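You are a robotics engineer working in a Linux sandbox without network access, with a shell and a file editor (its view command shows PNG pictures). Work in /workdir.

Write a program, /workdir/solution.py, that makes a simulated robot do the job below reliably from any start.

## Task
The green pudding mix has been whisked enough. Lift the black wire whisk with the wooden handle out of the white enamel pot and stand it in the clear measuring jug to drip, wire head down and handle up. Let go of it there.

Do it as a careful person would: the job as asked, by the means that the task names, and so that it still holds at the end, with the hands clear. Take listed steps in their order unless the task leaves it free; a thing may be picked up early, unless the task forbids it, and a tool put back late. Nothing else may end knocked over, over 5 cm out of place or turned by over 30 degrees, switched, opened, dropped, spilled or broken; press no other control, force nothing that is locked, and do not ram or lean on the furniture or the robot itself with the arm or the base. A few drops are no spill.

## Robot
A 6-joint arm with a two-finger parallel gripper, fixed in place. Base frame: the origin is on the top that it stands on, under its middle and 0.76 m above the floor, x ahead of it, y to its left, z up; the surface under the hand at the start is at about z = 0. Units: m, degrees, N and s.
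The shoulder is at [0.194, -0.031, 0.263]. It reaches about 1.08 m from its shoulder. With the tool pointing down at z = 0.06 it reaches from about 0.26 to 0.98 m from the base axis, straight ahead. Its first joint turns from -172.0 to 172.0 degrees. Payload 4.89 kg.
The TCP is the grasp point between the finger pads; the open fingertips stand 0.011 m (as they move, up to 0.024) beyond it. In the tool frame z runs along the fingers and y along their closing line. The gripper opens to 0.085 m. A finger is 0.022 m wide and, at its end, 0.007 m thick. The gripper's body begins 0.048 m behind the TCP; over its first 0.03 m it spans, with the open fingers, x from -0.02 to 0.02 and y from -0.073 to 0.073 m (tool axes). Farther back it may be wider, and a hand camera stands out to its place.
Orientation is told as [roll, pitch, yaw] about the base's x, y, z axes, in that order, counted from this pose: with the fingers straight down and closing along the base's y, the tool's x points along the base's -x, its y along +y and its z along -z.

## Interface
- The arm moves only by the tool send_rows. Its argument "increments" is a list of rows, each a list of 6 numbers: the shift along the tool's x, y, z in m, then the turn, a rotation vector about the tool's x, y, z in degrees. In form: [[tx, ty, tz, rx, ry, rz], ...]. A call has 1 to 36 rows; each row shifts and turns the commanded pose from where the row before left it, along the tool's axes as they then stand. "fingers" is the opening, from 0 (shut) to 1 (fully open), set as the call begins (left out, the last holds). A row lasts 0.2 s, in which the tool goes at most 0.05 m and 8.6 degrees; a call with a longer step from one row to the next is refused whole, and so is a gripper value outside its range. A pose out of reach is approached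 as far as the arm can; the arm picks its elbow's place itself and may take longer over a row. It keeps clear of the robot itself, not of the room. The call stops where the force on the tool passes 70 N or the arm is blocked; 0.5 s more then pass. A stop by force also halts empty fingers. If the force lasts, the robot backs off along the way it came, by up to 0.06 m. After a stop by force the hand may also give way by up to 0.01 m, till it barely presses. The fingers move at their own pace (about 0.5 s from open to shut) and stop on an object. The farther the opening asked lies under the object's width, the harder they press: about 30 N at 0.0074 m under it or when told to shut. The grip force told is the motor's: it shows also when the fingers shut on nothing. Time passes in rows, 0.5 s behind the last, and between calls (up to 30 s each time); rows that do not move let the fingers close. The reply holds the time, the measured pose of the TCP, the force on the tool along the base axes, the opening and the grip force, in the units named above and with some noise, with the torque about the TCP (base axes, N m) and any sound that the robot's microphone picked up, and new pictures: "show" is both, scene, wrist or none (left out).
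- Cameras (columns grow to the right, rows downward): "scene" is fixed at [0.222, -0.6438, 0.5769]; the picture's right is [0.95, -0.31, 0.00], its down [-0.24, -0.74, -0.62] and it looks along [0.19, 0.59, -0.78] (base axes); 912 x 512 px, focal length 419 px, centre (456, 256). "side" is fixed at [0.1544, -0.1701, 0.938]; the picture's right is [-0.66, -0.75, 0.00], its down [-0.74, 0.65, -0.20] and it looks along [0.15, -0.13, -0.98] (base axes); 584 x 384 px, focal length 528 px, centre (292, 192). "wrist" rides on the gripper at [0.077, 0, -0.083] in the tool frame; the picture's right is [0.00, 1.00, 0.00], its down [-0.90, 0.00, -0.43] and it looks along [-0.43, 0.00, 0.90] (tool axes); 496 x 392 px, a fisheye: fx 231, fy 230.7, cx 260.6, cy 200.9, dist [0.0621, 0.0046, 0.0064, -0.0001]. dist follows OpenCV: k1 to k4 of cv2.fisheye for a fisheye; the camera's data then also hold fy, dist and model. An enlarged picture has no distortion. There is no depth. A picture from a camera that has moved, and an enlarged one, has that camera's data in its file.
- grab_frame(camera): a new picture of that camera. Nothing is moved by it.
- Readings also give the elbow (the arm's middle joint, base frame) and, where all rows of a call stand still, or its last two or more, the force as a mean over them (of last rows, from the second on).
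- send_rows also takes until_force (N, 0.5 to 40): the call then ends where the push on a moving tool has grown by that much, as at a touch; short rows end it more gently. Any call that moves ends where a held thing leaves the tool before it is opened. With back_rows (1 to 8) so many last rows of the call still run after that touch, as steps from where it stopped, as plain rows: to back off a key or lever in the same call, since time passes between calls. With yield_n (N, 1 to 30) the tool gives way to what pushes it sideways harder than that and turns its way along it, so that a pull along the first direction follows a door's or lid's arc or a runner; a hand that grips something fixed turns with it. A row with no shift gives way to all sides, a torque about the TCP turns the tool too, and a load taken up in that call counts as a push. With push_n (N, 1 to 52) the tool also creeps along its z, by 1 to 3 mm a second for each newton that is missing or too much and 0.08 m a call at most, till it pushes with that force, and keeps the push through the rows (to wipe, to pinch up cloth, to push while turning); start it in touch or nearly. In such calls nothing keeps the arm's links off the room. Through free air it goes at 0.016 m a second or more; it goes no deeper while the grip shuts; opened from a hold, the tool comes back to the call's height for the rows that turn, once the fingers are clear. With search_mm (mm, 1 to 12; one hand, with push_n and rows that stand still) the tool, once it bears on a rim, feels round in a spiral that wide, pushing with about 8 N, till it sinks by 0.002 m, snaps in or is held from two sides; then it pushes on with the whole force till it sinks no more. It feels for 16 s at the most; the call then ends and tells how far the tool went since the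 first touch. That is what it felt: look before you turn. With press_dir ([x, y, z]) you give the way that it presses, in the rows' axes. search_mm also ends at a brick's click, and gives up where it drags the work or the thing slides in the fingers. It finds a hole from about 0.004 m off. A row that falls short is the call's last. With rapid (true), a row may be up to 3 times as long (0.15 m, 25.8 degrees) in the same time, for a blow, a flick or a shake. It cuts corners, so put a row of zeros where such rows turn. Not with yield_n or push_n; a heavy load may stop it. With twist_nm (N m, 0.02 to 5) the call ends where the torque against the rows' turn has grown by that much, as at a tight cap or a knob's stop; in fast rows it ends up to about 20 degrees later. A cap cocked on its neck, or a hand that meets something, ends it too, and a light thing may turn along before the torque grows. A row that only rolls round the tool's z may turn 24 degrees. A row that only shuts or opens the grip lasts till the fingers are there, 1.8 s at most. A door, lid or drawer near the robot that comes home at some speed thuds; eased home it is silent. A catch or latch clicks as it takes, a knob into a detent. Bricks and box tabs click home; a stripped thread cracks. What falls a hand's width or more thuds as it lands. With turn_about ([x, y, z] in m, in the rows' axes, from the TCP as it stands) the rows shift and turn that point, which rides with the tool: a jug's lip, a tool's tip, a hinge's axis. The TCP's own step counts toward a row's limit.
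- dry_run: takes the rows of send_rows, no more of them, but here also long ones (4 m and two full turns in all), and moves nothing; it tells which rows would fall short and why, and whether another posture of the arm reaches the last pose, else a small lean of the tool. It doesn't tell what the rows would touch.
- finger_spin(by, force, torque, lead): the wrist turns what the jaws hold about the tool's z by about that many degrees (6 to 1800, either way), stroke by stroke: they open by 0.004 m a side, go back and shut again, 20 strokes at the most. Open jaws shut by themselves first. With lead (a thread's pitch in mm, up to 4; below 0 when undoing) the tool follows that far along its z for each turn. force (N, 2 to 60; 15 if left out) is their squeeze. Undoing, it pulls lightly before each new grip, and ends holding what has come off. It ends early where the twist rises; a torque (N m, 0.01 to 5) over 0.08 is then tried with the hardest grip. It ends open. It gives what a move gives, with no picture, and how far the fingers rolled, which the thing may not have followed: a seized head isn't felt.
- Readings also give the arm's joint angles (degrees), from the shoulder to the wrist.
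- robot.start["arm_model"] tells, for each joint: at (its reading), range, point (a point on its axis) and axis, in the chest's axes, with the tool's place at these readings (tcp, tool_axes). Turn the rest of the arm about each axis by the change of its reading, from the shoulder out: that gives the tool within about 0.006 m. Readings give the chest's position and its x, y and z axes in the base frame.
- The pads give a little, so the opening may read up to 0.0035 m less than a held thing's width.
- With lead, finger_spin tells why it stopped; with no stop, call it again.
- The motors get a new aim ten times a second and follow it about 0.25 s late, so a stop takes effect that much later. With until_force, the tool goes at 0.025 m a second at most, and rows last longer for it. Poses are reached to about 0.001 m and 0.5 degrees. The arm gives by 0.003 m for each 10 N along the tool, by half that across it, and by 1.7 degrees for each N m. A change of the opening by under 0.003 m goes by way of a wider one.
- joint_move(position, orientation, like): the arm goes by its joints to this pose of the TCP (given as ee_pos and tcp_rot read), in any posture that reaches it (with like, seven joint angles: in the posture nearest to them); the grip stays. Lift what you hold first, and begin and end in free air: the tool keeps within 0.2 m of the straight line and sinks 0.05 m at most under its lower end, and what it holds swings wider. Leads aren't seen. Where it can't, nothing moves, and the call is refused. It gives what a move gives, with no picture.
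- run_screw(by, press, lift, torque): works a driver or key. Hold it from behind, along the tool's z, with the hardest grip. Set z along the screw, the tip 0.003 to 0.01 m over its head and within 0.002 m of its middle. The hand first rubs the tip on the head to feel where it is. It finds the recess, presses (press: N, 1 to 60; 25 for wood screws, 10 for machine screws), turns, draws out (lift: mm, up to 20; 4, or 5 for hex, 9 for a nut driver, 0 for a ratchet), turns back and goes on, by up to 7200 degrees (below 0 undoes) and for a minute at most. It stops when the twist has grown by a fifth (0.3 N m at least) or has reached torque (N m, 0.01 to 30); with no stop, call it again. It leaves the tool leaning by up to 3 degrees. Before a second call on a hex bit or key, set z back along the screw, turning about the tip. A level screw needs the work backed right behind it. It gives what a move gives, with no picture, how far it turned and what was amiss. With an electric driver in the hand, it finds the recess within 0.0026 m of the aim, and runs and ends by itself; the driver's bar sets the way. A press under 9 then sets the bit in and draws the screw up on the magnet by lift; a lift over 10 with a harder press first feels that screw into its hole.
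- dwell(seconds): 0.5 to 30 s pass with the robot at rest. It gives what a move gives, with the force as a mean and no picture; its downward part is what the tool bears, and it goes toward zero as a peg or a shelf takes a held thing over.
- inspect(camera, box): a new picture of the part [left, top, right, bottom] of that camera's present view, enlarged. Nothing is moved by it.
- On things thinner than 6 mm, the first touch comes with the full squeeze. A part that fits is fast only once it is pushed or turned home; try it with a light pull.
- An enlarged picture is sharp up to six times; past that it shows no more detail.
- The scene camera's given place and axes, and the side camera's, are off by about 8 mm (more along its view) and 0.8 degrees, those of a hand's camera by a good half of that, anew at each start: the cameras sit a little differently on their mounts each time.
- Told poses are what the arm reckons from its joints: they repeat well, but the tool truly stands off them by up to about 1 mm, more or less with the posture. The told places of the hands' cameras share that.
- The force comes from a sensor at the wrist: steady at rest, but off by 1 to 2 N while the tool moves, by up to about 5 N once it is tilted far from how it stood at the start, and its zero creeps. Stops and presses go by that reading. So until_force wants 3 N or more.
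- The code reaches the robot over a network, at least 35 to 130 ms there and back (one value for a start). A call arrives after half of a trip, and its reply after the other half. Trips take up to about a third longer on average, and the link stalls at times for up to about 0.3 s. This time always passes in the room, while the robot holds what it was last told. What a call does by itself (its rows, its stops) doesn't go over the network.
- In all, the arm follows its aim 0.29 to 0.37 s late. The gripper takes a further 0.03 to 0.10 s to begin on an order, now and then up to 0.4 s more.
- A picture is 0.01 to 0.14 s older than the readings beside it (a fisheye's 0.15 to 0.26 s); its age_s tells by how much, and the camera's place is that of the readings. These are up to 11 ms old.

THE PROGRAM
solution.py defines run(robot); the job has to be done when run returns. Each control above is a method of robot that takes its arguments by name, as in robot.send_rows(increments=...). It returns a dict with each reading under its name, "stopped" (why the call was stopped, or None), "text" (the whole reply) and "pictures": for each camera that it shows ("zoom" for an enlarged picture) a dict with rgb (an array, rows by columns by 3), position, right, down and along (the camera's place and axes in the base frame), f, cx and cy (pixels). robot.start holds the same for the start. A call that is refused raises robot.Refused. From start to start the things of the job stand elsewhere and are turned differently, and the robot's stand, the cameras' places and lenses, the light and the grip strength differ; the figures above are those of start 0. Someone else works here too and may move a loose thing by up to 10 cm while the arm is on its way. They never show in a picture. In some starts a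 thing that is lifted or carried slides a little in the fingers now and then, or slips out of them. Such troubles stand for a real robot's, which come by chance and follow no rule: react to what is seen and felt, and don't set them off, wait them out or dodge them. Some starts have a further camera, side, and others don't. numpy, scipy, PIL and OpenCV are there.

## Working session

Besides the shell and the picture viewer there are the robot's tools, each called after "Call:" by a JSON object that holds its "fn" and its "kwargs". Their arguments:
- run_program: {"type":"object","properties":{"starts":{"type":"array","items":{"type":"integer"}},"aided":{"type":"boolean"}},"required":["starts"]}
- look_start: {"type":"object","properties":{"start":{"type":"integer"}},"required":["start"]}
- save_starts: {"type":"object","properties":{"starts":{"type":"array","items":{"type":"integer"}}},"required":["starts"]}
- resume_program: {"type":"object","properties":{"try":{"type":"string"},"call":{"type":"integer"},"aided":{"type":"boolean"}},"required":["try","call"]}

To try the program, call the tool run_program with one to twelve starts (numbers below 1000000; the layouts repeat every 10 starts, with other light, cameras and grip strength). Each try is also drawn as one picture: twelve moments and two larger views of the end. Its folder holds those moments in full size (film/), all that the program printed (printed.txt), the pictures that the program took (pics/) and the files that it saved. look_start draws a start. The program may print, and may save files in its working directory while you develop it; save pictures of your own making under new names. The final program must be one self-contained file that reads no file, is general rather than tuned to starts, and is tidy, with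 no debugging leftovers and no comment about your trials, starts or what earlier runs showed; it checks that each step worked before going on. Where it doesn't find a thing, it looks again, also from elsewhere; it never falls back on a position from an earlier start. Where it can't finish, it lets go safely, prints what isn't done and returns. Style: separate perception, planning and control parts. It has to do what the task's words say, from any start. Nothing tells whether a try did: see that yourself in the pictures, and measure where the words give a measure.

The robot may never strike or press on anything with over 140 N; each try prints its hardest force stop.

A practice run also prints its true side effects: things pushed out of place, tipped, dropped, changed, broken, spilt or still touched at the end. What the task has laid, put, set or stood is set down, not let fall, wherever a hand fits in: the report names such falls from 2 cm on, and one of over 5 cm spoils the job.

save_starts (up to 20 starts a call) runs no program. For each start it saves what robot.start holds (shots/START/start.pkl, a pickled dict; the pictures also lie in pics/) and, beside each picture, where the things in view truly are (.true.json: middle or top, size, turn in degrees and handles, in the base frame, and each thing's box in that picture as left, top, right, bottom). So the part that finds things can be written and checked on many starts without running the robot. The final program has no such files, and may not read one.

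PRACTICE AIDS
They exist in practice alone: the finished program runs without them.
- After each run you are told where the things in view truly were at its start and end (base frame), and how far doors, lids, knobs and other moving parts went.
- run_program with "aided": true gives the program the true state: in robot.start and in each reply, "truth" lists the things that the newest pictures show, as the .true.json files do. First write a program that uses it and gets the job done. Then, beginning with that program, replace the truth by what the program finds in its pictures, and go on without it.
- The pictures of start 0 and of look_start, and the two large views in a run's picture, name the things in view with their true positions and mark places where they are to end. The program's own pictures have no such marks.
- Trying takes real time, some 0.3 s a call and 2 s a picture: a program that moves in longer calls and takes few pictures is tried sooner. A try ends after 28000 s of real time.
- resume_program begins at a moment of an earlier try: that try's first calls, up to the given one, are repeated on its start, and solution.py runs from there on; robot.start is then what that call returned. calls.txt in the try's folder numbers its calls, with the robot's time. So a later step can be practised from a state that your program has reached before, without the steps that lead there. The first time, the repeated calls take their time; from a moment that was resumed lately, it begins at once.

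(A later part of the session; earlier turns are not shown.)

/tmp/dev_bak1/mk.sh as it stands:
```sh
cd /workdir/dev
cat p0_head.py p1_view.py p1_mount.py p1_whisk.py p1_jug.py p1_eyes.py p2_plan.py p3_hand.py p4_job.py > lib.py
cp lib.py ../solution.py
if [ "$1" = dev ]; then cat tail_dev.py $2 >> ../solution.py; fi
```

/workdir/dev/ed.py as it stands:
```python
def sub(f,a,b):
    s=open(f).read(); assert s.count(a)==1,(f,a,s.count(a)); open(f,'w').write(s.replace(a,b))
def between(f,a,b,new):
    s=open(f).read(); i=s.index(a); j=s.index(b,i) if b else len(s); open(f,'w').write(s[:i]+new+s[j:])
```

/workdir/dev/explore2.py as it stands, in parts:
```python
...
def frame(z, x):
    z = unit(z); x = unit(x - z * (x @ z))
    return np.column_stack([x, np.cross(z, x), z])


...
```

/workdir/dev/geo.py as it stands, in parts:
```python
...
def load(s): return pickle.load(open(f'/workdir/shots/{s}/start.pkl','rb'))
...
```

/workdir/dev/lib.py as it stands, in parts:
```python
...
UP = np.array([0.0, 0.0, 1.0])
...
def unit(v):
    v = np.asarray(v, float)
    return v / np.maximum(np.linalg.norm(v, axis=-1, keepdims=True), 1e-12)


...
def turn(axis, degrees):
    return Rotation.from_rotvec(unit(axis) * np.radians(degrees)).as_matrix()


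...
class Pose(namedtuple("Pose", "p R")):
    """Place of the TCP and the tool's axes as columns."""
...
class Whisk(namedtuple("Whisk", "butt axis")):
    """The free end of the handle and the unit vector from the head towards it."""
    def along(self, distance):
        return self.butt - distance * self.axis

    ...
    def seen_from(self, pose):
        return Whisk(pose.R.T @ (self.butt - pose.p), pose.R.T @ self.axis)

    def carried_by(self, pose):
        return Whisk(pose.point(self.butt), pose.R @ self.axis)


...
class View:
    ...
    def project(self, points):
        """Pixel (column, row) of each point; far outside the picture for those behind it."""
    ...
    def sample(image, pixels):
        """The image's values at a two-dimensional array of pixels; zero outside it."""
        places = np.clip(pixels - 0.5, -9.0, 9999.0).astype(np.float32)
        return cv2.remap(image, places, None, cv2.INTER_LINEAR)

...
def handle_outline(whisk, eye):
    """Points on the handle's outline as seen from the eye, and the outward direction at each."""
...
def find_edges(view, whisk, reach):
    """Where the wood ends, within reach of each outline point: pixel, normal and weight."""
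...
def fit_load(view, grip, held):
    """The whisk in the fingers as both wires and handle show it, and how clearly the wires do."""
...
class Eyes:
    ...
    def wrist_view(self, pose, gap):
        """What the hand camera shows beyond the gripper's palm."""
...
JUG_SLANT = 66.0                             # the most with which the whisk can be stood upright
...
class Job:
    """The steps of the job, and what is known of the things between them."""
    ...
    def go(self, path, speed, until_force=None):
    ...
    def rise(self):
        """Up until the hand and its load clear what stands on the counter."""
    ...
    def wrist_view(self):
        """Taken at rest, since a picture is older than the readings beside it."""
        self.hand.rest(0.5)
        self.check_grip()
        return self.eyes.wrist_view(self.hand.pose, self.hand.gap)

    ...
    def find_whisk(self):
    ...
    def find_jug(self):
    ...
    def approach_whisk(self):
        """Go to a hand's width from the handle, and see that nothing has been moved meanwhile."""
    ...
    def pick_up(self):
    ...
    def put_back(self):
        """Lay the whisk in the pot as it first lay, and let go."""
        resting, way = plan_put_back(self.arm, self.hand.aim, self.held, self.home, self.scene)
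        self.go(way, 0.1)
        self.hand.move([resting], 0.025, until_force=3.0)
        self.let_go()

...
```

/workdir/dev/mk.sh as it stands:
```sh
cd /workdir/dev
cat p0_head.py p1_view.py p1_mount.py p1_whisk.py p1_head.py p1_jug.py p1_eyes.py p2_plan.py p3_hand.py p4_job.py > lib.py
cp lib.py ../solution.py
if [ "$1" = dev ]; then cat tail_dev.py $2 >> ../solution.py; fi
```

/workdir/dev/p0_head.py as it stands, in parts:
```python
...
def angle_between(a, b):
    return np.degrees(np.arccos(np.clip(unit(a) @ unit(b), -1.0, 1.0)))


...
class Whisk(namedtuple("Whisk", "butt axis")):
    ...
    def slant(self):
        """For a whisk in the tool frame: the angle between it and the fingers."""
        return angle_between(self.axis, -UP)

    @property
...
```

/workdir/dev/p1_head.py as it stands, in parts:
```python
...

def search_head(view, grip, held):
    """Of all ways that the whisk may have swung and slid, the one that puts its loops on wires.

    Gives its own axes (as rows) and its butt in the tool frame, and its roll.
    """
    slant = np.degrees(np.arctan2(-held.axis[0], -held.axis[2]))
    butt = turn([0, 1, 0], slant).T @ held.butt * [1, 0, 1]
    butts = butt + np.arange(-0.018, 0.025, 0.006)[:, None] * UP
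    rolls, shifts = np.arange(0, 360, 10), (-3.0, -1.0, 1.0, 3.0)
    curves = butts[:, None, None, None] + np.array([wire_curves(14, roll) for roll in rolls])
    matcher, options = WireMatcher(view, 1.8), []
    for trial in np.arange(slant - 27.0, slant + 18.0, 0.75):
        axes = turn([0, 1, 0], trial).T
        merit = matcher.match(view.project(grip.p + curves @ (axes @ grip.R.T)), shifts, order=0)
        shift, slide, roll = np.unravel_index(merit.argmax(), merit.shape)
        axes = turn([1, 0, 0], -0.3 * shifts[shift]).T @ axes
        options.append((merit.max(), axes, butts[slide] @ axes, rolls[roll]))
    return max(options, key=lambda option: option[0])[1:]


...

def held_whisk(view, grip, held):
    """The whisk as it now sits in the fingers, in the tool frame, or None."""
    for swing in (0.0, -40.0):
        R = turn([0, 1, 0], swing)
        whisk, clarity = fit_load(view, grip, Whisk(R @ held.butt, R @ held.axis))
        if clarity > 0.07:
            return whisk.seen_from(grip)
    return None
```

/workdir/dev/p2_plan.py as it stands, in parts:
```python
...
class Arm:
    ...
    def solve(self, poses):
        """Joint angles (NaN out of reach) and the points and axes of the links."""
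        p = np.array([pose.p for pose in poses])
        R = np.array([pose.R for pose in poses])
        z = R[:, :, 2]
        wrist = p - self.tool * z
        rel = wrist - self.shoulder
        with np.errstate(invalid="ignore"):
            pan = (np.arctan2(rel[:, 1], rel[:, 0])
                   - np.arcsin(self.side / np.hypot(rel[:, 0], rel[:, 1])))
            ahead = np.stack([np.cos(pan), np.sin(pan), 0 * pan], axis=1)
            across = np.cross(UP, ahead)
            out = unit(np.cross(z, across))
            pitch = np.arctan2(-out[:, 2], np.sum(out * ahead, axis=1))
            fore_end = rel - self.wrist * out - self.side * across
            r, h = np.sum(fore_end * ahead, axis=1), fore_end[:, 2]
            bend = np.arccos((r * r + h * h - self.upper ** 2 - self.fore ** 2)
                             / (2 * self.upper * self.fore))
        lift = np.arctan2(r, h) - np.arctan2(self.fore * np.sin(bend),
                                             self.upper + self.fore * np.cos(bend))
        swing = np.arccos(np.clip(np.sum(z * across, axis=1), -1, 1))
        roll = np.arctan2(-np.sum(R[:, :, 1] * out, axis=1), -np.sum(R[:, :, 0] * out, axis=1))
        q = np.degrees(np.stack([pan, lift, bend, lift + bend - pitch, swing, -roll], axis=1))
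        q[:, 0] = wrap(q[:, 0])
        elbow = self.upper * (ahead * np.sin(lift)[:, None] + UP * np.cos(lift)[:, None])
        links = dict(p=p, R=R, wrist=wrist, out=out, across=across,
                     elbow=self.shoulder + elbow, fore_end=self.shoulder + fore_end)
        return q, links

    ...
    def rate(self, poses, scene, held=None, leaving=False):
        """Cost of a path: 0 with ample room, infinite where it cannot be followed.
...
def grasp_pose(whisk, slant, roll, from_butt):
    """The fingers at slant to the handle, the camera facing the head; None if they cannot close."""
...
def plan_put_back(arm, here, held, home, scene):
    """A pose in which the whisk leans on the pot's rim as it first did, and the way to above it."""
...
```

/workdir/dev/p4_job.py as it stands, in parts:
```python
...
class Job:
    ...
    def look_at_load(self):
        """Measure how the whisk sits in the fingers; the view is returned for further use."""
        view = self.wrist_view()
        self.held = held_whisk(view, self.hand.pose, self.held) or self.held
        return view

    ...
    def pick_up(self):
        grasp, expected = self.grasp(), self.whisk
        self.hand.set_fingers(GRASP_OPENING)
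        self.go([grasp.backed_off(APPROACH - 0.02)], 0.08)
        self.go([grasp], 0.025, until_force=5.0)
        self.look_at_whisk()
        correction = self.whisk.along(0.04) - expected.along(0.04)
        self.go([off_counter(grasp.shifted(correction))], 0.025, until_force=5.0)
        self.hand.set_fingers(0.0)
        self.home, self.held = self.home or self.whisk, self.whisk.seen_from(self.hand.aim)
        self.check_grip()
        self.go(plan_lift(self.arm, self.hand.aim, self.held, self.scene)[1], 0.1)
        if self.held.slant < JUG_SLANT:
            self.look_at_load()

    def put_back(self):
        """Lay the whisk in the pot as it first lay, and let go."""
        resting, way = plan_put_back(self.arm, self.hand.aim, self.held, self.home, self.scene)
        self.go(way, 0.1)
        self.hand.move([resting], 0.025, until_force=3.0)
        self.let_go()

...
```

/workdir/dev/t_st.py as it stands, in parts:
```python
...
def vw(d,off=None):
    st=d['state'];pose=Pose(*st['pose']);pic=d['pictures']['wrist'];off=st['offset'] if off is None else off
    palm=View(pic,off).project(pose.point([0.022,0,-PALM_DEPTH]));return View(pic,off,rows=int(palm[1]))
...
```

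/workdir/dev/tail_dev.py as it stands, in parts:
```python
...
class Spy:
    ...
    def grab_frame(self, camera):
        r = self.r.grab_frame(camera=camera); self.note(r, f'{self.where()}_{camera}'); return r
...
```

```bash
cd /workdir/dev; python3 - <<'EOF'
from ed import *
sub('p2_plan.py', '''            bend = np.arccos((r * r + h * h - self.upper ** 2 - self.fore ** 2)
                             / (2 * self.upper * self.fore))
''', '''        bend = np.arccos(np.clip((r * r + h * h - self.upper ** 2 - self.fore ** 2)
                                 / (2 * self.upper * self.fore), -1.0, 1.0))
''')
sub('p2_plan.py', '''            ahead = np.stack([np.cos(pan), np.sin(pan), 0 * pan], axis=1)
            across = np.cross(UP, ahead)
            out = unit(np.cross(z, across))
            pitch = np.arctan2(-out[:, 2], np.sum(out * ahead, axis=1))
            fore_end = rel - self.wrist * out - self.side * across
            r, h = np.sum(fore_end * ahead, axis=1), fore_end[:, 2]
''', '''        ahead = np.stack([np.cos(pan), np.sin(pan), 0 * pan], axis=1)
        across = np.cross(UP, ahead)
        out = unit(np.cross(z, across))
        pitch = np.arctan2(-out[:, 2], np.sum(out * ahead, axis=1))
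        fore_end = rel - self.wrist * out - self.side * across
        r, h = np.sum(fore_end * ahead, axis=1), fore_end[:, 2]
''')
sub('p2_plan.py', '''"""Joint angles (NaN out of reach) and the points and axes of the links."""''',
 '''"""Joint angles and the links' points and axes: NaN if too near, stretched if too far."""''')
EOF
cat > x_slant.py <<'EOF'


def run(robot):
    import os
    number = int(os.getcwd().split('start')[-1])
    spy = Spy(robot); job = spy.job = Job(spy)
    job.rise(); job.find_whisk(); job.find_jug()
    rng = np.random.default_rng(number)
    for slant in rng.permutation([56, 62, 70, 80, 92])[:3]:
        def forced(arm, whisk, scene, slant=slant):
            for from_butt in (0.06, 0.04, 0.025):
                g = grasp_pose(whisk, slant, 0, from_butt)
                if np.isfinite(arm.rate([g], scene)): return g
        globals()['plan_grasp'] = forced
        try:
            job.approach_whisk(); job.pick_up()
            job.wrist_view(); spy.grab_frame('side'); spy.grab_frame('scene')
            resting, way = plan_put_back(job.arm, job.hand.aim, job.held, job.home, job.scene)
            job.go(way, 0.1); job.wrist_view(); spy.grab_frame('side')
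            job.put_back(); job.rise(); job.find_whisk()
        except Setback as e:
            print(slant, e); break
EOF
sh mk.sh dev x_slant.py; python3 t_plan2.py 0 0.0
```

```text
(no output)
```

Call:
{"fn": "run_program", "kwargs": {"starts": [1000,1002,1003,1005,1006,1008], "aided": true}}

```text
start 1000: the program ran to its end; ended at 182 s after 121 calls; force stops 0; side effects: none; picture: runs/027_start1000/film.png
truly, at the start (base frame, m): whisk middle [0.326, -0.075, 0.083], turned -112.0 degrees; jug top [0.242, -0.437, 0.004], turned -94.0 degrees; lid middle [0.6, -0.085, 0.087], turned -78.0 degrees; yellow pudding cup middle [0.572, -0.2, 0.023], turned -90.0 degrees; orange pudding cup middle [0.576, -0.294, 0.023], turned -73.0 degrees; red pudding cup middle [0.572, -0.388, 0.023], turned -56.0 degrees; pandan essence bottle middle [0.6, -0.085, 0.045], turned -78.0 degrees; blue pudding cup middle [0.676, -0.22, 0.023], turned -39.0 degrees; agar box flap middle [0.706, -0.09, 0.092], turned to 110.0 degrees (shut 0.0, open 150.0); white pudding cup middle [0.672, -0.314, 0.023], turned -22.0 degrees; enamel pot middle [0.33, -0.001, 0.046], turned -90.0 degrees; measuring jug middle [0.241, -0.452, 0.073], turned -94.0 degrees; empty agar box middle [0.685, -0.09, 0.038], turned -90.0 degrees; lid middle [0.67, -0.545, 0.201], turned -90.0 degrees; agar box flap middle [0.565, 0.06, 0.075], turned to -0.0 degrees (shut 0.0, open 150.0); purple pudding cup middle [0.676, -0.408, 0.023], turned -5.0 degrees
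truly, at the end (base frame, m): whisk middle [0.318, -0.074, 0.081], turned -111.0 degrees; jug top [0.242, -0.437, 0.004], turned -94.0 degrees; lid middle [0.6, -0.085, 0.087], turned -78.0 degrees; enamel pot middle [0.33, -0.001, 0.046], turned -90.0 degrees; yellow pudding cup middle [0.572, -0.2, 0.023], turned -90.0 degrees; pandan essence bottle middle [0.6, -0.085, 0.045], turned -78.0 degrees; agar box flap middle [0.565, 0.06, 0.075], turned to -0.0 degrees (shut 0.0, open 150.0); orange pudding cup middle [0.576, -0.294, 0.023], turned -73.0 degrees; agar box flap middle [0.706, -0.09, 0.092], turned to 110.0 degrees (shut 0.0, open 150.0); box of agar powder middle [0.568, 0.06, 0.038], turned -90.0 degrees; measuring jug middle [0.241, -0.452, 0.073], turned -94.0 degrees; empty agar box middle [0.685, -0.09, 0.038], turned -90.0 degrees; lid middle [0.685, 0.0, 0.064], turned -90.0 degrees; red pudding cup middle [0.572, -0.388, 0.023], turned -56.0 degrees; blue pudding cup middle [0.676, -0.22, 0.023], turned -39.0 degrees; spoon middle [0.145, 0.025, 0.009], turned -87.0 degrees
truly, parts that move: agar box flap turns from 0 (shut) to 150 (open) degrees: 110 at the start, 110 to 110 on the way, 110 at the end; agar box flap turns from 0 (shut) to 150 (open) degrees: -0 at the start, -0 to -0 on the way, -0 at the end; agar box flap turns from 0 (shut) to 150 (open) degrees: -0 at the start, -0 to -0 on the way, -0 at the end; kitchen scale tare button slides from 0 (shut) to 2 (open) mm: -0 at the start, -0 to -0 on the way, -0 at the end

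start 1002: the program ran to its end; ended at 173 s after 123 calls; force stops 0; side effects: none; picture: runs/027_start1002/film.png
truly, at the start (base frame, m): whisk middle [0.517, 0.261, 0.083], turned -157.0 degrees; jug top [0.265, 0.301, 0.004], turned -135.0 degrees; lid middle [0.583, -0.364, 0.201], turned -135.0 degrees; red pudding cup middle [0.625, -0.184, 0.023], turned -101.0 degrees; dial middle [0.435, -0.322, 0.048], turned to 0.0 degrees (shut 0.0, open 355.0); orange pudding cup middle [0.694, -0.12, 0.023], turned -118.0 degrees; lid middle [0.29, -0.353, 0.194], turned -160.0 degrees; long life milk carton middle [0.583, -0.364, 0.102], turned -135.0 degrees; kitchen timer middle [0.435, -0.322, 0.017], turned -135.0 degrees; purple pudding cup middle [0.685, -0.271, 0.023], turned -50.0 degrees; yellow pudding cup middle [0.758, -0.051, 0.023], turned -135.0 degrees; coconut milk bottle middle [0.29, -0.353, 0.099], turned -160.0 degrees; white pudding cup middle [0.748, -0.202, 0.023], turned -67.0 degrees; blue pudding cup middle [0.817, -0.138, 0.023], turned -84.0 degrees; lid middle [0.859, 0.011, 0.087], turned -123.0 degrees; kitchen scale middle [0.145, -0.194, 0.009], turned -135.0 degrees
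truly, at the end (base frame, m): whisk middle [0.528, 0.241, 0.083], turned -138.0 degrees; jug top [0.265, 0.301, 0.004], turned -135.0 degrees; measuring jug middle [0.255, 0.29, 0.073], turned -135.0 degrees; enamel pot middle [0.572, 0.311, 0.046], turned -135.0 degrees; spoon middle [0.46, 0.46, 0.009], turned -132.0 degrees
truly, parts that move: dial turns from 0 (shut) to 355 (open) degrees: 0 at the start, 0 to 0 on the way, 0 at the end

start 1003: the program ran to its end; ended at 176 s after 122 calls; force stops 0; side effects: none; picture: runs/027_start1003/film.png
truly, at the start (base frame, m): whisk middle [0.448, 0.013, 0.083], turned -67.0 degrees; jug top [0.577, -0.215, 0.004], turned -131.0 degrees; measuring jug middle [0.567, -0.226, 0.073], turned -131.0 degrees; spoon middle [0.25, -0.044, 0.009], turned -42.0 degrees
truly, at the end (base frame, m): whisk middle [0.438, 0.01, 0.08], turned -68.0 degrees; jug top [0.577, -0.215, 0.004], turned -131.0 degrees; measuring jug middle [0.567, -0.226, 0.073], turned -131.0 degrees; enamel pot middle [0.399, 0.068, 0.046], turned -45.0 degrees; spoon middle [0.25, -0.044, 0.009], turned -42.0 degrees
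truly, parts that move: dial turns from 0 (shut) to 355 (open) degrees: 0 at the start, 0 to 0 on the way, 0 at the end; kitchen scale tare button slides from 0 (shut) to 2 (open) mm: -0 at the start, -0 to -0 on the way, -0 at the end

start 1005: the program ran to its end; ended at 190 s after 128 calls; force stops 0; side effects: none; picture: runs/027_start1005/film.png
truly, at the start (base frame, m): whisk middle [0.234, -0.695, 0.083], turned 113.0 degrees; jug top [0.129, -0.337, 0.004], turned -130.0 degrees; white pudding cup middle [-0.202, -0.748, 0.023], turned -157.0 degrees; purple pudding cup middle [-0.272, -0.684, 0.023], turned -140.0 degrees; blue pudding cup middle [-0.139, -0.817, 0.023], turned -174.0 degrees; orange pudding cup middle [-0.12, -0.694, 0.023], turned 152.0 degrees; red pudding cup middle [-0.184, -0.625, 0.023], turned 169.0 degrees; lid middle [-0.364, -0.583, 0.201], turned 135.0 degrees; yellow pudding cup middle [-0.051, -0.758, 0.023], turned 135.0 degrees; agar box flap middle [-0.068, -0.931, 0.092], turned to 110.0 degrees (shut 0.0, open 150.0); long life milk carton middle [-0.364, -0.583, 0.102], turned 135.0 degrees; lid middle [0.011, -0.859, 0.087], turned 147.0 degrees; empty agar box middle [-0.053, -0.916, 0.038], turned 135.0 degrees; pandan essence bottle middle [0.011, -0.859, 0.045], turned 147.0 degrees; lid middle [0.011, -0.979, 0.064], turned 135.0 degrees; salt jar middle [0.011, -0.979, 0.034], turned 135.0 degrees
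truly, at the end (base frame, m): whisk middle [0.241, -0.688, 0.082], turned 114.0 degrees; jug top [0.129, -0.337, 0.004], turned -130.0 degrees; enamel pot middle [0.284, -0.75, 0.046], turned 135.0 degrees; measuring jug middle [0.12, -0.348, 0.073], turned -130.0 degrees; spoon middle [0.433, -0.638, 0.009], turned 138.0 degrees
truly, parts that move: agar box flap turns from 0 (shut) to 150 (open) degrees: 110 at the start, -0 to 110 on the way, -0 at the end; agar box flap turns from 0 (shut) to 150 (open) degrees: 110 at the start, 110 to 110 on the way, 110 at the end; agar box flap turns from 0 (shut) to 150 (open) degrees: -0 at the start, -0 to -0 on the way, -0 at the end

start 1006: the program ran to its end; ended at 179 s after 125 calls; force stops 0; side effects: none; picture: runs/027_start1006/film.png
truly, at the start (base frame, m): whisk middle [0.672, 0.211, 0.083], turned -157.0 degrees; jug top [0.43, 0.007, 0.004], turned 145.0 degrees; measuring jug middle [0.418, 0.015, 0.073], turned 145.0 degrees; red pudding cup middle [0.625, -0.184, 0.023], turned -101.0 degrees; lid middle [0.583, -0.364, 0.201], turned -135.0 degrees; orange pudding cup middle [0.694, -0.12, 0.023], turned -118.0 degrees; long life milk carton middle [0.583, -0.364, 0.102], turned -135.0 degrees; purple pudding cup middle [0.685, -0.271, 0.023], turned -50.0 degrees; dial middle [0.435, -0.322, 0.048], turned to 0.0 degrees (shut 0.0, open 355.0); yellow pudding cup middle [0.758, -0.051, 0.023], turned -135.0 degrees; white pudding cup middle [0.748, -0.202, 0.023], turned -67.0 degrees; kitchen timer middle [0.435, -0.322, 0.017], turned -135.0 degrees; blue pudding cup middle [0.817, -0.138, 0.023], turned -84.0 degrees; lid middle [0.29, -0.353, 0.194],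 turned -160.0 degrees; lid middle [0.859, 0.011, 0.087], turned -123.0 degrees; coconut milk bottle middle [0.29, -0.353, 0.099], turned -160.0 degrees
truly, at the end (base frame, m): whisk middle [0.657, 0.209, 0.085], turned -161.0 degrees; jug top [0.43, 0.007, 0.004], turned 145.0 degrees; measuring jug middle [0.418, 0.015, 0.073], turned 145.0 degrees; enamel pot middle [0.727, 0.261, 0.046], turned -135.0 degrees; spoon middle [0.614, 0.41, 0.009], turned -132.0 degrees
truly, parts that move: dial turns from 0 (shut) to 355 (open) degrees: 0 at the start, 0 to 0 on the way, 0 at the end; agar box flap turns from 0 (shut) to 150 (open) degrees: -0 at the start, -0 to -0 on the way, -0 at the end; agar box flap turns from 0 (shut) to 150 (open) degrees: -0 at the start, -0 to -0 on the way, -0 at the end; agar box flap turns from 0 (shut) to 150 (open) degrees: 110 at the start, 110 to 110 on the way, 110 at the end

start 1008: the program ran to its end; ended at 174 s after 123 calls; force stops 0; side effects: none; picture: runs/027_start1008/film.png
truly, at the start (base frame, m): whisk middle [0.499, 0.279, 0.083], turned -157.0 degrees; jug top [0.296, 0.133, 0.004], turned -126.0 degrees; measuring jug middle [0.287, 0.121, 0.073], turned -126.0 degrees; red pudding cup middle [0.625, -0.184, 0.023], turned -101.0 degrees; orange pudding cup middle [0.694, -0.12, 0.023], turned -118.0 degrees; dial middle [0.435, -0.322, 0.048], turned to 0.0 degrees (shut 0.0, open 355.0); lid middle [0.583, -0.364, 0.201], turned -135.0 degrees; kitchen timer middle [0.435, -0.322, 0.017], turned -135.0 degrees; yellow pudding cup middle [0.758, -0.051, 0.023], turned -135.0 degrees; coconut milk bottle middle [0.29, -0.353, 0.099], turned -160.0 degrees; enamel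 pot middle [0.554, 0.328, 0.046], turned -135.0 degrees; long life milk carton middle [0.583, -0.364, 0.102], turned -135.0 degrees; kitchen scale middle [0.145, -0.194, 0.009], turned -135.0 degrees; purple pudding cup middle [0.685, -0.271, 0.023], turned -50.0 degrees; white pudding cup middle [0.748, -0.202, 0.023], turned -67.0 degrees
truly, at the end (base frame, m): whisk middle [0.503, 0.269, 0.082], turned -135.0 degrees; jug top [0.296, 0.133, 0.004], turned -126.0 degrees; measuring jug middle [0.287, 0.121, 0.073], turned -126.0 degrees; enamel pot middle [0.554, 0.328, 0.046], turned -135.0 degrees; spoon middle [0.442, 0.477, 0.009], turned -132.0 degrees
truly, parts that move: dial turns from 0 (shut) to 355 (open) degrees: 0 at the start, 0 to 0 on the way, 0 at the end
```

```bash
cd /workdir/dev; sh mk.sh; cat > t_sw2.py <<'EOF'
from t_st import *
from PIL import Image
def swung(held, degrees):
    pivot = held.along(held.butt @ held.axis)
    R = turn([0, 1, 0], degrees)
    return Whisk(pivot + R @ (held.butt - pivot), R @ held.axis)
def handle_merit(view, grip, held):
    points, outward = handle_outline(held.carried_by(grip), view.position)
    inside, outside = view.sample(view.wood, view.project(points + np.array([-0.0015, 0.0015])[:, None, None] * outward))
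    return np.sum(inside - outside)
def handle_merit2(view, grip, held):
    whisk = held.carried_by(grip)
    edges, normals, weights = find_edges(view, whisk, 0.0012)
    return weights.sum()
def frames(prefix):
    for r in sorted(glob.glob('/workdir/runs/'+prefix+'*')):
        fs=sorted(glob.glob(r+'/*.pkl'),key=lambda f:int(f.split('/')[-1].split('_')[0]))
        for i,f in enumerate(fs):
            if 'wrist' not in f: continue
            d=pickle.load(open(f,'rb')); st=d['state']
            if not st['held']: continue
            t=d['known']['whisk'] if 'whisk' in d['seen'] else None
            if t is None and i+1<len(fs):
                n=pickle.load(open(fs[i+1],'rb')); t=n['known']['whisk'] if 'whisk' in n['seen'] else None
            if t is None: continue
            pose=Pose(*st['pose']); held=Whisk(*st['held']); pivot=held.along(held.butt@held.axis)
            c=pose.R.T@(t['centre']-pose.p)-pivot
            yield f.split('/')[-2][-6:]+'_'+f.split('/')[-1][:2], vw(d), pose, held, np.degrees(np.arctan2(c[0],c[2]))
if __name__=='__main__':
    ims=[]
    for name,v,pose,held,true in frames(sys.argv[1]):
        trials=[swung(held,d) for d in np.arange(24,112,3)-held.slant]
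        out=[]
        for f in (handle_merit,handle_merit2):
            m=np.array([f(v,pose,t) for t in trials]); out.append('%3.0f (%.1f; at prior %.1f)'%(trials[m.argmax()].slant,m.max(),f(v,pose,held)))
        w,c=fit_load(v,pose,held)
        print(name,'prior %.0f true %.0f'%(held.slant,true),*out,'fit %.0f %.2f'%(w.seen_from(pose).slant,c))
        ims.append(cv2.resize(np.clip(v.rgb,0,255).astype(np.uint8),(248,190)))
    ims=ims[:30]; ims+= [0*ims[0]]*(-len(ims)%6)
    Image.fromarray(np.vstack([np.hstack(ims[i:i+6]) for i in range(0,len(ims),6)])).save('v.png')
EOF
python3 t_sw2.py 027
```

```text
rt1000_09 prior 80 true 81  75 (24.3; at prior 23.7)  78 (29.3; at prior 29.8) fit 56 0.06
rt1000_12 prior 80 true 81  78 (24.7; at prior 24.5)  81 (28.8; at prior 28.3) fit 57 0.07
rt1000_21 prior 70 true 72  72 (26.9; at prior 26.7)  72 (29.5; at prior 29.9) fit 49 0.05
rt1000_24 prior 70 true 71  66 (24.9; at prior 24.2)  72 (29.1; at prior 29.4) fit 55 0.08
rt1000_33 prior 62 true 63  63 (26.7; at prior 27.1)  66 (29.9; at prior 30.1) fit 59 0.18
rt1000_34 prior 59 true 61  57 (23.9; at prior 22.3)  57 (30.8; at prior 30.8) fit 57 0.16
rt1000_37 prior 59 true 61  57 (22.1; at prior 20.7)  63 (25.4; at prior 25.5) fit 58 0.16
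rt1002_11 prior 56 true 57  57 (28.4; at prior 28.3)  57 (29.0; at prior 28.8) fit 55 0.18
rt1002_12 prior 55 true 56  54 (29.4; at prior 29.4)  57 (29.6; at prior 29.7) fit 54 0.20
rt1002_15 prior 55 true 56  54 (28.6; at prior 28.9)  60 (26.0; at prior 25.8) fit 54 0.19
rt1002_24 prior 80 true 82  75 (24.6; at prior 23.7)  84 (25.3; at prior 24.8) fit 60 0.08
rt1002_27 prior 80 true 82  84 (27.3; at prior 27.2)  87 (25.4; at prior 24.3) fit 60 0.09
rt1002_36 prior 70 true 69  69 (25.9; at prior 25.7)  72 (29.8; at prior 28.5) fit 65 0.13
rt1002_39 prior 70 true 69  69 (26.2; at prior 25.5)  72 (31.3; at prior 29.4) fit 67 0.13
rt1003_11 prior 80 true 81  78 (27.6; at prior 27.2)  78 (27.9; at prior 27.6) fit 53 0.06
rt1003_14 prior 80 true 81  78 (28.2; at prior 27.6)  81 (26.4; at prior 26.0) fit 53 0.06
rt1003_23 prior 70 true 72  66 (28.2; at prior 27.9)  66 (26.6; at prior 26.0) fit 69 0.14
rt1003_26 prior 70 true 71  69 (29.0; at prior 28.8)  75 (26.5; at prior 26.2) fit 69 0.15
rt1003_37 prior 92 true 94  90 (27.9; at prior 27.2)  90 (24.3; at prior 24.9) fit 67 0.05
rt1003_40 prior 92 true 94  87 (27.6; at prior 26.4)  90 (24.8; at prior 23.2) fit 77 0.06
rt1005_11 prior 92 true 94  87 (20.7; at prior 18.9)  93 (24.8; at prior 25.3) fit 65 0.08
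rt1005_14 prior 92 true 94  87 (22.1; at prior 20.4)  90 (25.2; at prior 25.2) fit 65 0.07
rt1005_25 prior 56 true 57  57 (23.4; at prior 22.5)  57 (25.2; at prior 25.1) fit 54 0.20
rt1005_26 prior 54 true 55  54 (22.2; at prior 22.5)  54 (25.2; at prior 25.1) fit 54 0.20
rt1005_29 prior 54 true 56  54 (22.7; at prior 22.7)  54 (26.3; at prior 25.9) fit 54 0.20
rt1005_38 prior 70 true 71  69 (21.4; at prior 21.5)  72 (24.6; at prior 23.8) fit 66 0.15
rt1005_41 prior 70 true 71  66 (20.9; at prior 20.7)  72 (21.0; at prior 20.3) fit 67 0.14
rt1006_09 prior 80 true 81  81 (24.6; at prior 24.1)  78 (23.7; at prior 23.9) fit 55 0.07
rt1006_12 prior 80 true 81  78 (22.7; at prior 22.5)  81 (20.2; at prior 19.8) fit 54 0.06
rt1006_23 prior 92 true 94  93 (22.8; at prior 22.5)  93 (22.5; at prior 22.8) fit 69 0.04
rt1006_26 prior 92 true 94  90 (22.6; at prior 22.3)  93 (20.3; at prior 20.7) fit 69 0.04
rt1006_37 prior 56 true 55  57 (25.0; at prior 25.8)  57 (23.5; at prior 23.5) fit 49 0.10
rt1006_38 prior 49 true 55  39 (28.3; at prior 23.1)  51 (16.6; at prior 16.7) fit 48 0.09
rt1006_41 prior 49 true 54  39 (27.6; at prior 26.5)  54 (18.2; at prior 18.6) fit 48 0.10
rt1008_09 prior 62 true 62  57 (21.9; at prior 22.8)  63 (32.7; at prior 32.2) fit 48 0.08
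rt1008_10 prior 48 true 61  51 (27.5; at prior 28.3)  57 (28.5; at prior 21.5) fit 48 0.09
rt1008_13 prior 48 true 61  51 (35.1; at prior 36.6)  57 (26.8; at prior 20.8) fit 48 0.10
rt1008_22 prior 56 true 62  60 (27.0; at prior 25.5)  60 (32.4; at prior 30.0) fit 49 0.07
rt1008_23 prior 49 true 63  57 (28.3; at prior 27.8)  51 (29.3; at prior 27.8) fit 46 0.07
rt1008_26 prior 49 true 63  48 (31.8; at prior 32.7)  51 (27.3; at prior 26.2) fit 51 0.08
rt1008_35 prior 70 true 73  72 (23.9; at prior 23.8)  72 (27.4; at prior 27.5) fit 69 0.13
rt1008_38 prior 70 true 73  69 (23.0; at prior 23.5)  78 (24.0; at prior 22.3) fit 51 0.09
```

View /workdir/dev/v.png

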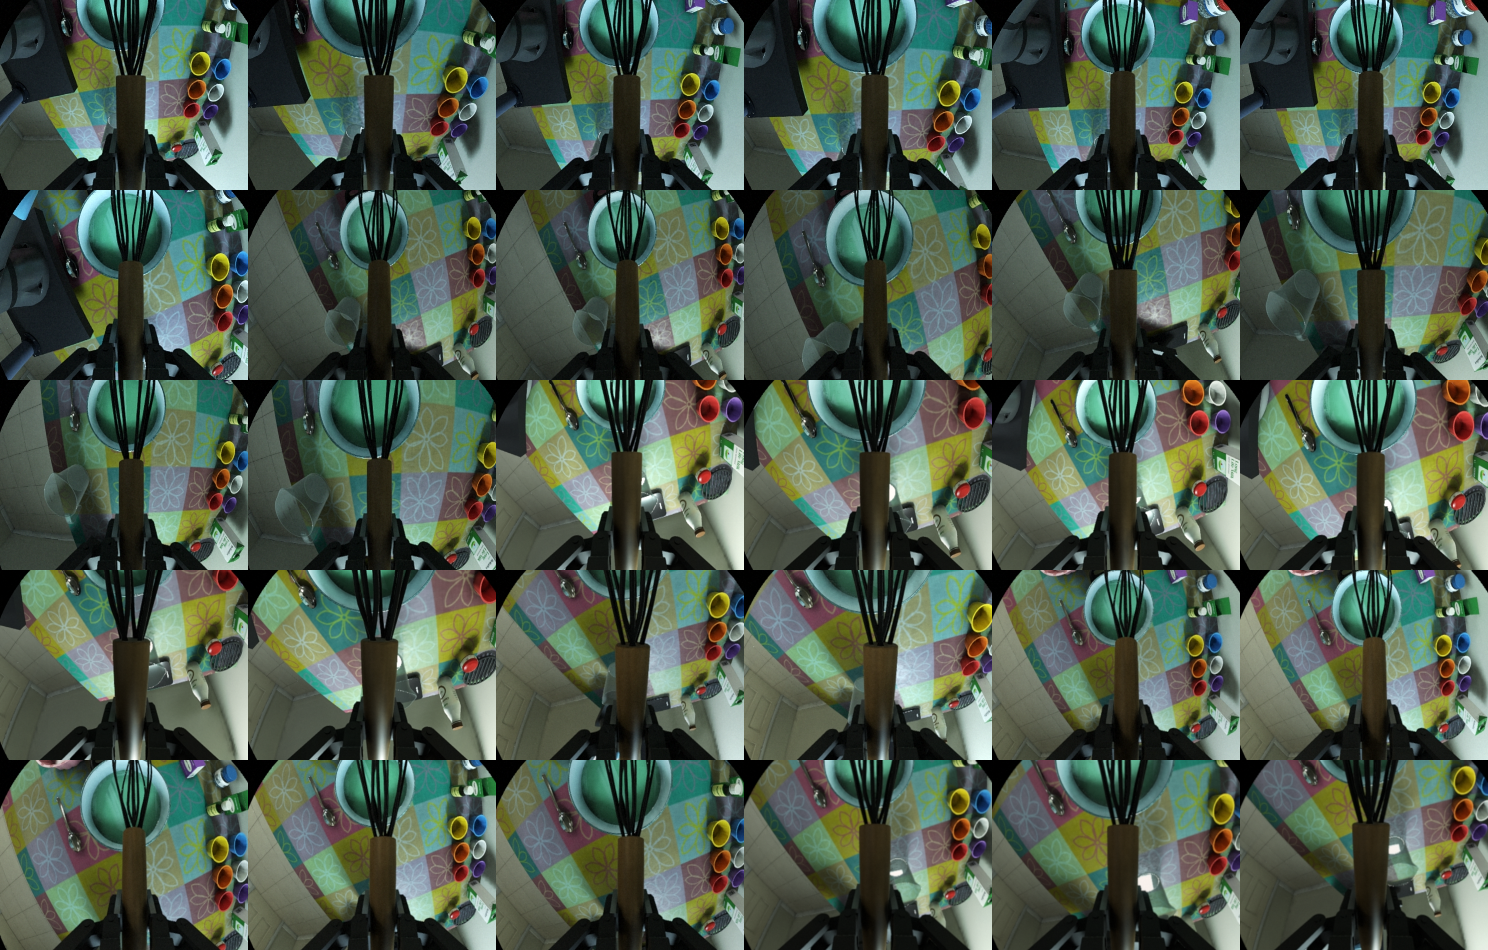

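```bash
cd /workdir/dev; cat > t_sw3.py <<'EOF'
from t_sw2 import *
import time
for pre in sys.argv[1:]:
    res={}
    for name,v,pose,held,true in frames(pre):
        t=time.time()
        trials=[swung(held,d) for d in np.arange(12,112,3)-held.slant]
        m=np.array([handle_merit2(v,pose,t) for t in trials]); m=ndimage.gaussian_filter1d(m,1.0,mode='nearest')
        res.setdefault(name[:-3],[]).append((true,trials[m.argmax()].slant-true,time.time()-t))
    for k,r in res.items(): print(k,'%.0f:'%r[0][0],' '.join('%+.0f'%x[1] for x in r),'%.1fs'%r[0][2])
EOF
python3 t_sw3.py 023 016 > o1.txt & python3 t_sw3.py 022 027 > o2.txt; wait; cat o1.txt o2.txt
```

```text
art809 26: +1 -2 -2 -2 -2 0.1s
art810 31: +2 -2 +0 +0 +0 0.1s
art821 37: -1 -3 -0 -0 -3 0.1s
art832 45: +0 -1 -1 -1 -1 0.1s
art843 31: +2 -2 -0 -1 -0 0.1s
art854 50: +1 -1 -4 +1 -2 0.1s
art865 43: -1 +0 -0 -0 -0 0.1s
art876 35: +1 +2 +1 -1 -1 0.1s
art887 43: -1 -2 -2 -2 -2 0.1s
art898 36: -0 -0 -1 -1 -1 0.1s
tart10 26: +1 -1 +1 +1 -2 0.1s
tart11 44: +1 -0 -1 -1 -0 0.1s
tart12 43: +2 +3 +1 +0 +0 0.1s
tart13 37: -1 -2 -2 -2 -2 0.1s
tart14 43: -1 +1 -2 -2 +1 0.1s
tart15 35: +1 -2 +1 +1 -2 0.1s
tart16 37: -1 +0 -0 -1 -0 0.1s
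tart18 36: +0 -0 -0 -1 -1 0.1s
tart19 30: -0 +1 -3 +0 -0 0.1s
start7 43: -1 -1 -2 -2 -2 0.1s
art600 31: +2 +1 +1 +0 +0 0.1s
art611 43: -1 +1 +0 +0 +0 0.1s
art622 44: +1 -1 -1 -1 -1 0.1s
art633 31: -1 -2 -2 +1 +1 +0 -3 0.1s
art644 51: +0 +0 +0 -1 +1 +0 -2 0.1s
art655 44: +1 +1 -2 -2 +1 +1 -2 +1 0.1s
art706 36: +3 +1 +1 +1 +1 0.1s
art717 56: +1 +0 -1 -2 -1 0.1s
art728 37: -1 +2 -0 -1 -1 -0 0.1s
art739 26: +1 +1 -1 -2 -1 -2 0.1s
art745 43: -1 +1 -1 -2 -1 +1 -0 0.1s
art754 52: -1 -1 +3 -1 -0 -1 -2 -1 0.1s
rt1000 81: -3 -0 +0 +1 +0 -1 -1 0.1s
rt1002 57: +3 +1 +1 +2 +2 +3 +3 0.1s
rt1003 81: +0 -0 +0 +1 -4 -4 0.1s
rt1005 94: -1 -1 +0 -1 -2 +1 +4 0.1s
rt1006 81: -3 -0 -1 -1 +2 -4 -3 0.1s
rt1008 62: +1 -1 -4 -2 -12 -9 -1 +2 0.1s
```

```bash
cd /workdir/dev; python3 - <<'EOF'
from ed import *
sub('p0_head.py', '''        """For a whisk in the tool frame: the angle between it and the fingers."""
        return angle_between(self.axis, -UP)
''', '''        """For a whisk in the tool frame: its head's angle from the fingers, towards the camera."""
        return np.degrees(np.arctan2(-self.axis[0], -self.axis[2]))
''')
sub('p1_head.py', '''def search_head(view, grip, held):
    """Of all ways that the whisk may have swung and slid, the one that puts its loops on wires.
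''', '''def search_swing(view, grip, held):
    """The held whisk, swung about the spot between the pads so that its handle is on edges."""
    pivot = held.along(held.butt @ held.axis)
    turns = [turn([0, 1, 0], slant - held.slant) for slant in range(0, 112, 3)]
    trials = [Whisk(pivot + R @ (held.butt - pivot), R @ held.axis) for R in turns]
    merits = [find_edges(view, trial.carried_by(grip), 0.0012)[2].sum() for trial in trials]
    merits = ndimage.gaussian_filter1d(merits, 1.0, mode="nearest")
    return trials[merits.argmax()] if merits.max() > 10.0 else held


def search_head(view, grip, held):
    """Of all small swings and slides of the whisk, the one that puts its loops on wires.
''')
sub('p1_head.py', '''    slant = np.degrees(np.arctan2(-held.axis[0], -held.axis[2]))
    butt = turn([0, 1, 0], slant).T @ held.butt * [1, 0, 1]
''', '''    butt = turn([0, 1, 0], held.slant).T @ held.butt * [1, 0, 1]
''')
sub('p1_head.py', '''    for trial in np.arange(slant - 27.0, slant + 18.0, 0.75):
        axes = turn([0, 1, 0], trial).T
''', '''    for slant in held.slant + np.arange(-7.5, 8.0, 0.75):
        axes = turn([0, 1, 0], slant).T
''')
between('p1_head.py', '''def held_whisk''', None, '''def held_whisk(view, grip, held):
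    """The whisk as it now sits in the fingers, in the tool frame.

    The handle tells the swing roughly; the wires, where enough of them show, tell it exactly.
    """
    rough = search_swing(view, grip, held)
    whisk, clarity = fit_load(view, grip, rough)
    if clarity > 0.09:
        return whisk.seen_from(grip)
    return rough if abs(rough.slant - held.slant) > 6.0 else held
''')
sub('p4_job.py', '''self.held = held_whisk(view, self.hand.pose, self.held) or self.held''', '''self.held = held_whisk(view, self.hand.pose, self.held)''')
sub('p4_job.py', '''        if self.held.slant < JUG_SLANT:
            self.look_at_load()
''', '''        self.look_at_load()
''')
sub('p4_job.py', '''        resting, way = plan_put_back(self.arm, self.hand.aim, self.held, self.home, self.scene)
        self.go(way, 0.1)
''', '''        for _ in range(3):
            slant = self.held.slant
            resting, way = plan_put_back(self.arm, self.hand.aim, self.held, self.home, self.scene)
            self.go(way, 0.1)
            self.look_at_load()
            if abs(self.held.slant - slant) < 6.0:
                break
''')
EOF
sh mk.sh; cat > t_sw4.py <<'EOF'
from t_sw2 import *
import time
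f0=lib.fit_load; last={}
def spy(*a):
    last['o']=f0(*a); return last['o']
lib.fit_load=spy
for pre in sys.argv[1:]:
    res={}
    for name,v,pose,held,true in frames(pre):
        t=time.time()
        w=lib.held_whisk(v,pose,held)
        pivot=held.along(held.butt@held.axis); c=w.along(.153)-pivot
        res.setdefault(name[:-3],[]).append((true,np.degrees(np.arctan2(c[0],c[2]))-true,last['o'][1],time.time()-t))
    for k,r in res.items(): print(k,' '.join('%.0f%+.1f/%s'%(x[0],x[1],('%.2f'%x[2])[1:]) for x in r),'%.1fs'%r[0][3])
EOF
python3 t_sw4.py 023 016 > o1.txt & python3 t_sw4.py 022 027 > o2.txt; wait; cat o1.txt o2.txt
```

```text
art809 26-0.7/.16 26-0.9/.16 26-1.1/.14 26-1.2/.16 26-1.0/.16 0.4s
art810 31-0.9/.18 29-0.7/.15 30-0.6/.17 30-0.6/.18 30-0.7/.17 0.5s
art821 37-1.9/.19 36-1.6/.21 36-1.9/.19 36-1.8/.21 36-1.7/.21 0.5s
art832 45-2.0/.13 43-1.9/.15 43-2.0/.16 43-2.5/.16 43-1.8/.14 0.5s
art843 31-0.4/.15 29-0.5/.14 30-1.0/.12 31-0.9/.15 30-0.5/.15 0.5s
art854 50-2.4/.17 49-1.7/.14 49-1.7/.14 50-2.9/.15 47-1.6/.17 0.5s
art865 43-1.0/.14 42-1.3/.15 42-1.3/.12 42-1.3/.16 42-1.2/.15 0.5s
art876 35-0.9/.20 34-0.7/.19 32-0.4/.20 31-0.7/.20 31-0.5/.19 0.5s
art887 43-2.1/.14 44-2.7/.14 44-2.7/.13 44-1.9/.17 44-2.2/.14 0.7s
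art898 36-0.9/.13 36-1.0/.13 37-1.3/.09 37-1.2/.14 37-1.2/.15 0.9s
tart10 26+0.2/.19 25-0.2/.16 23-0.4/.18 23+0.0/.18 23-0.2/.18 0.6s
tart11 44-0.7/.17 42-1.2/.20 43-0.9/.20 43-1.1/.21 42-0.6/.18 0.7s
tart12 43-0.9/.17 42-0.8/.20 41-1.2/.21 39-0.7/.21 39-1.0/.19 0.7s
tart13 37-1.3/.20 35-0.9/.19 35-0.9/.17 35-1.1/.20 35-0.8/.19 0.7s
tart14 43-0.7/.15 41-1.6/.14 38-0.8/.13 38-0.9/.15 38-0.8/.15 0.6s
tart15 35+0.1/.16 35-0.4/.15 35-0.5/.10 35-0.6/.16 35+0.2/.15 0.6s
tart16 37-1.7/.19 36-1.8/.17 36-1.7/.18 37-1.6/.19 36-1.6/.18 0.6s
tart18 36-1.2/.16 36-1.7/.15 36-1.8/.12 37-2.1/.17 37-1.5/.16 0.8s
tart19 30-0.1/.17 29-0.2/.18 30-0.5/.16 30-0.4/.17 30-0.6/.14 0.6s
start7 43-1.8/.13 43-1.6/.13 44-2.2/.12 44-1.6/.14 44-1.9/.13 0.6s
art600 31-0.6/.22 29-0.4/.20 29-0.3/.21 30-0.6/.22 30-0.6/.19 0.6s
art611 43-1.1/.15 41-0.6/.17 42-1.0/.18 42-1.1/.19 42-1.1/.15 0.6s
art622 44-1.8/.14 43-1.9/.17 43-1.7/.17 43-2.0/.18 43-1.3/.15 0.5s
art633 31+0.0/.20 29+0.3/.20 29+0.1/.20 29-0.2/.20 29-0.2/.18 30-0.6/.20 30-0.2/.19 0.4s
art644 51-2.0/.17 51-1.9/.18 51-1.5/.18 49-1.6/.17 50-1.9/.15 51-1.1/.18 50-1.3/.17 0.4s
art655 44-1.5/.14 44-1.8/.17 44-1.5/.13 44-1.8/.10 44-1.8/.17 44-2.2/.14 44-2.1/.17 44-2.0/.15 0.5s
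art706 36+0.0/.20 35+0.4/.19 35+0.2/.20 35+0.9/.21 35+0.2/.19 0.7s
art717 56-1.4/.21 51-1.0/.18 49-1.1/.17 50-1.3/.17 49-0.8/.18 0.7s
art728 37-0.8/.18 34-1.1/.17 33-0.8/.17 34-1.2/.12 34-0.8/.17 33-1.0/.17 0.7s
art739 26-0.4/.19 26-0.6/.19 25-0.8/.19 26-0.9/.19 25-0.2/.19 26-0.6/.19 0.7s
art745 43-1.7/.13 41-2.1/.14 40-1.7/.15 41-1.6/.13 40-1.1/.12 41-1.9/.15 39-1.7/.15 0.5s
art754 52-1.3/.18 49-1.3/.18 48-1.7/.13 46-1.8/.17 45-1.3/.15 46-1.3/.18 50-1.6/.18 49-1.5/.18 0.6s
rt1000 81-1.2/.07 81-1.1/.08 72-3.6/.14 71-2.1/.14 63-2.1/.17 61-2.8/.16 61-1.1/.16 0.7s
rt1002 57-1.0/.19 56-0.9/.19 56-1.7/.19 82-1.8/.05 82-2.0/.07 69-3.6/.13 69-3.7/.12 0.6s
rt1003 81-0.6/.06 81-1.1/.08 72-2.9/.14 71-3.4/.15 94-2.1/.04 94-2.3/.05 0.6s
rt1005 94-2.3/.04 94-1.9/.04 57-1.0/.20 55-0.6/.20 56-1.1/.20 71-3.5/.15 71-1.9/.14 0.9s
rt1006 81-0.8/.05 81-1.1/.06 94-1.8/.02 94-1.5/.03 55-6.2/.10 55-6.6/.09 54-5.4/.09 0.7s
rt1008 62-0.3/.09 61-1.3/.09 61-4.1/.09 62-5.6/.06 63-13.7/.08 63-13.8/.08 73-5.0/.12 73-3.4/.12 0.6s
```

```bash
cd /workdir; ls; ls dev; wc -l solution.py; cat dev/mk.sh
```

```text
dev
m.png
m_scene0.png
m_scene1.png
m_scene2.png
m_side.png
m_wrist.png
pics
runs
shots
solution.py
start0
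summ.py
bak1
bak2
bak3
bak4
collect.py
core0.py
data.py
e1.py
e2.py
e3.py
e4.py
e5.py
ed.py
explore1.py
explore2.py
geo.py
lib.py
lib_old.py
mk.sh
o1.txt
o2.txt
p0_head.py
p1_eyes.py
p1_head.py
p1_jug.py
p1_mount.py
p1_view.py
p1_whisk.py
p2_plan.py
p3_hand.py
p4_job.py
rep.py
sheet.py
t_cal.py
t_cal2.py
t_cal3.py
t_e1.py
t_e2.py
t_e3.py
t_f1.py
t_f2.py
t_f3.py
t_f4.py
t_g1.py
t_h0.py
t_h1.py
t_h2.py
t_h3.py
t_j5.py
t_j6.py
t_j7.py
t_j8.py
t_jug0.py
t_jug1.py
t_jug2.py
t_jug3.py
t_lag.py
t_pad0.py
t_pad1.py
t_pb.py
t_plan.py
t_plan2.py
t_pole.py
t_pole2.py
t_r1.py
t_s1.py
t_s2.py
t_s3.py
t_sc.py
t_sight.py
t_st.py
t_st2.py
t_st3.py
t_st4.py
t_st5.py
t_st6.py
t_st7.py
t_stuck.py
t_sw.py
t_sw2.py
t_sw3.py
t_sw4.py
t_tr.py
t_w1.py
t_w2.py
t_w3.py
t_w4.py
t_wood0.py
t_wood1.py
tail_dev.py
v.png
wires.pkl
x_drop.py
x_dry.py
x_dry2.py
x_head.py
x_look.py
x_move.py
x_noside.py
x_slant.py
1486 solution.py
cd /workdir/dev
cat p0_head.py p1_view.py p1_mount.py p1_whisk.py p1_head.py p1_jug.py p1_eyes.py p2_plan.py p3_hand.py p4_job.py > lib.py
cp lib.py ../solution.py
if [ "$1" = dev ]; then cat tail_dev.py $2 >> ../solution.py; fi
```

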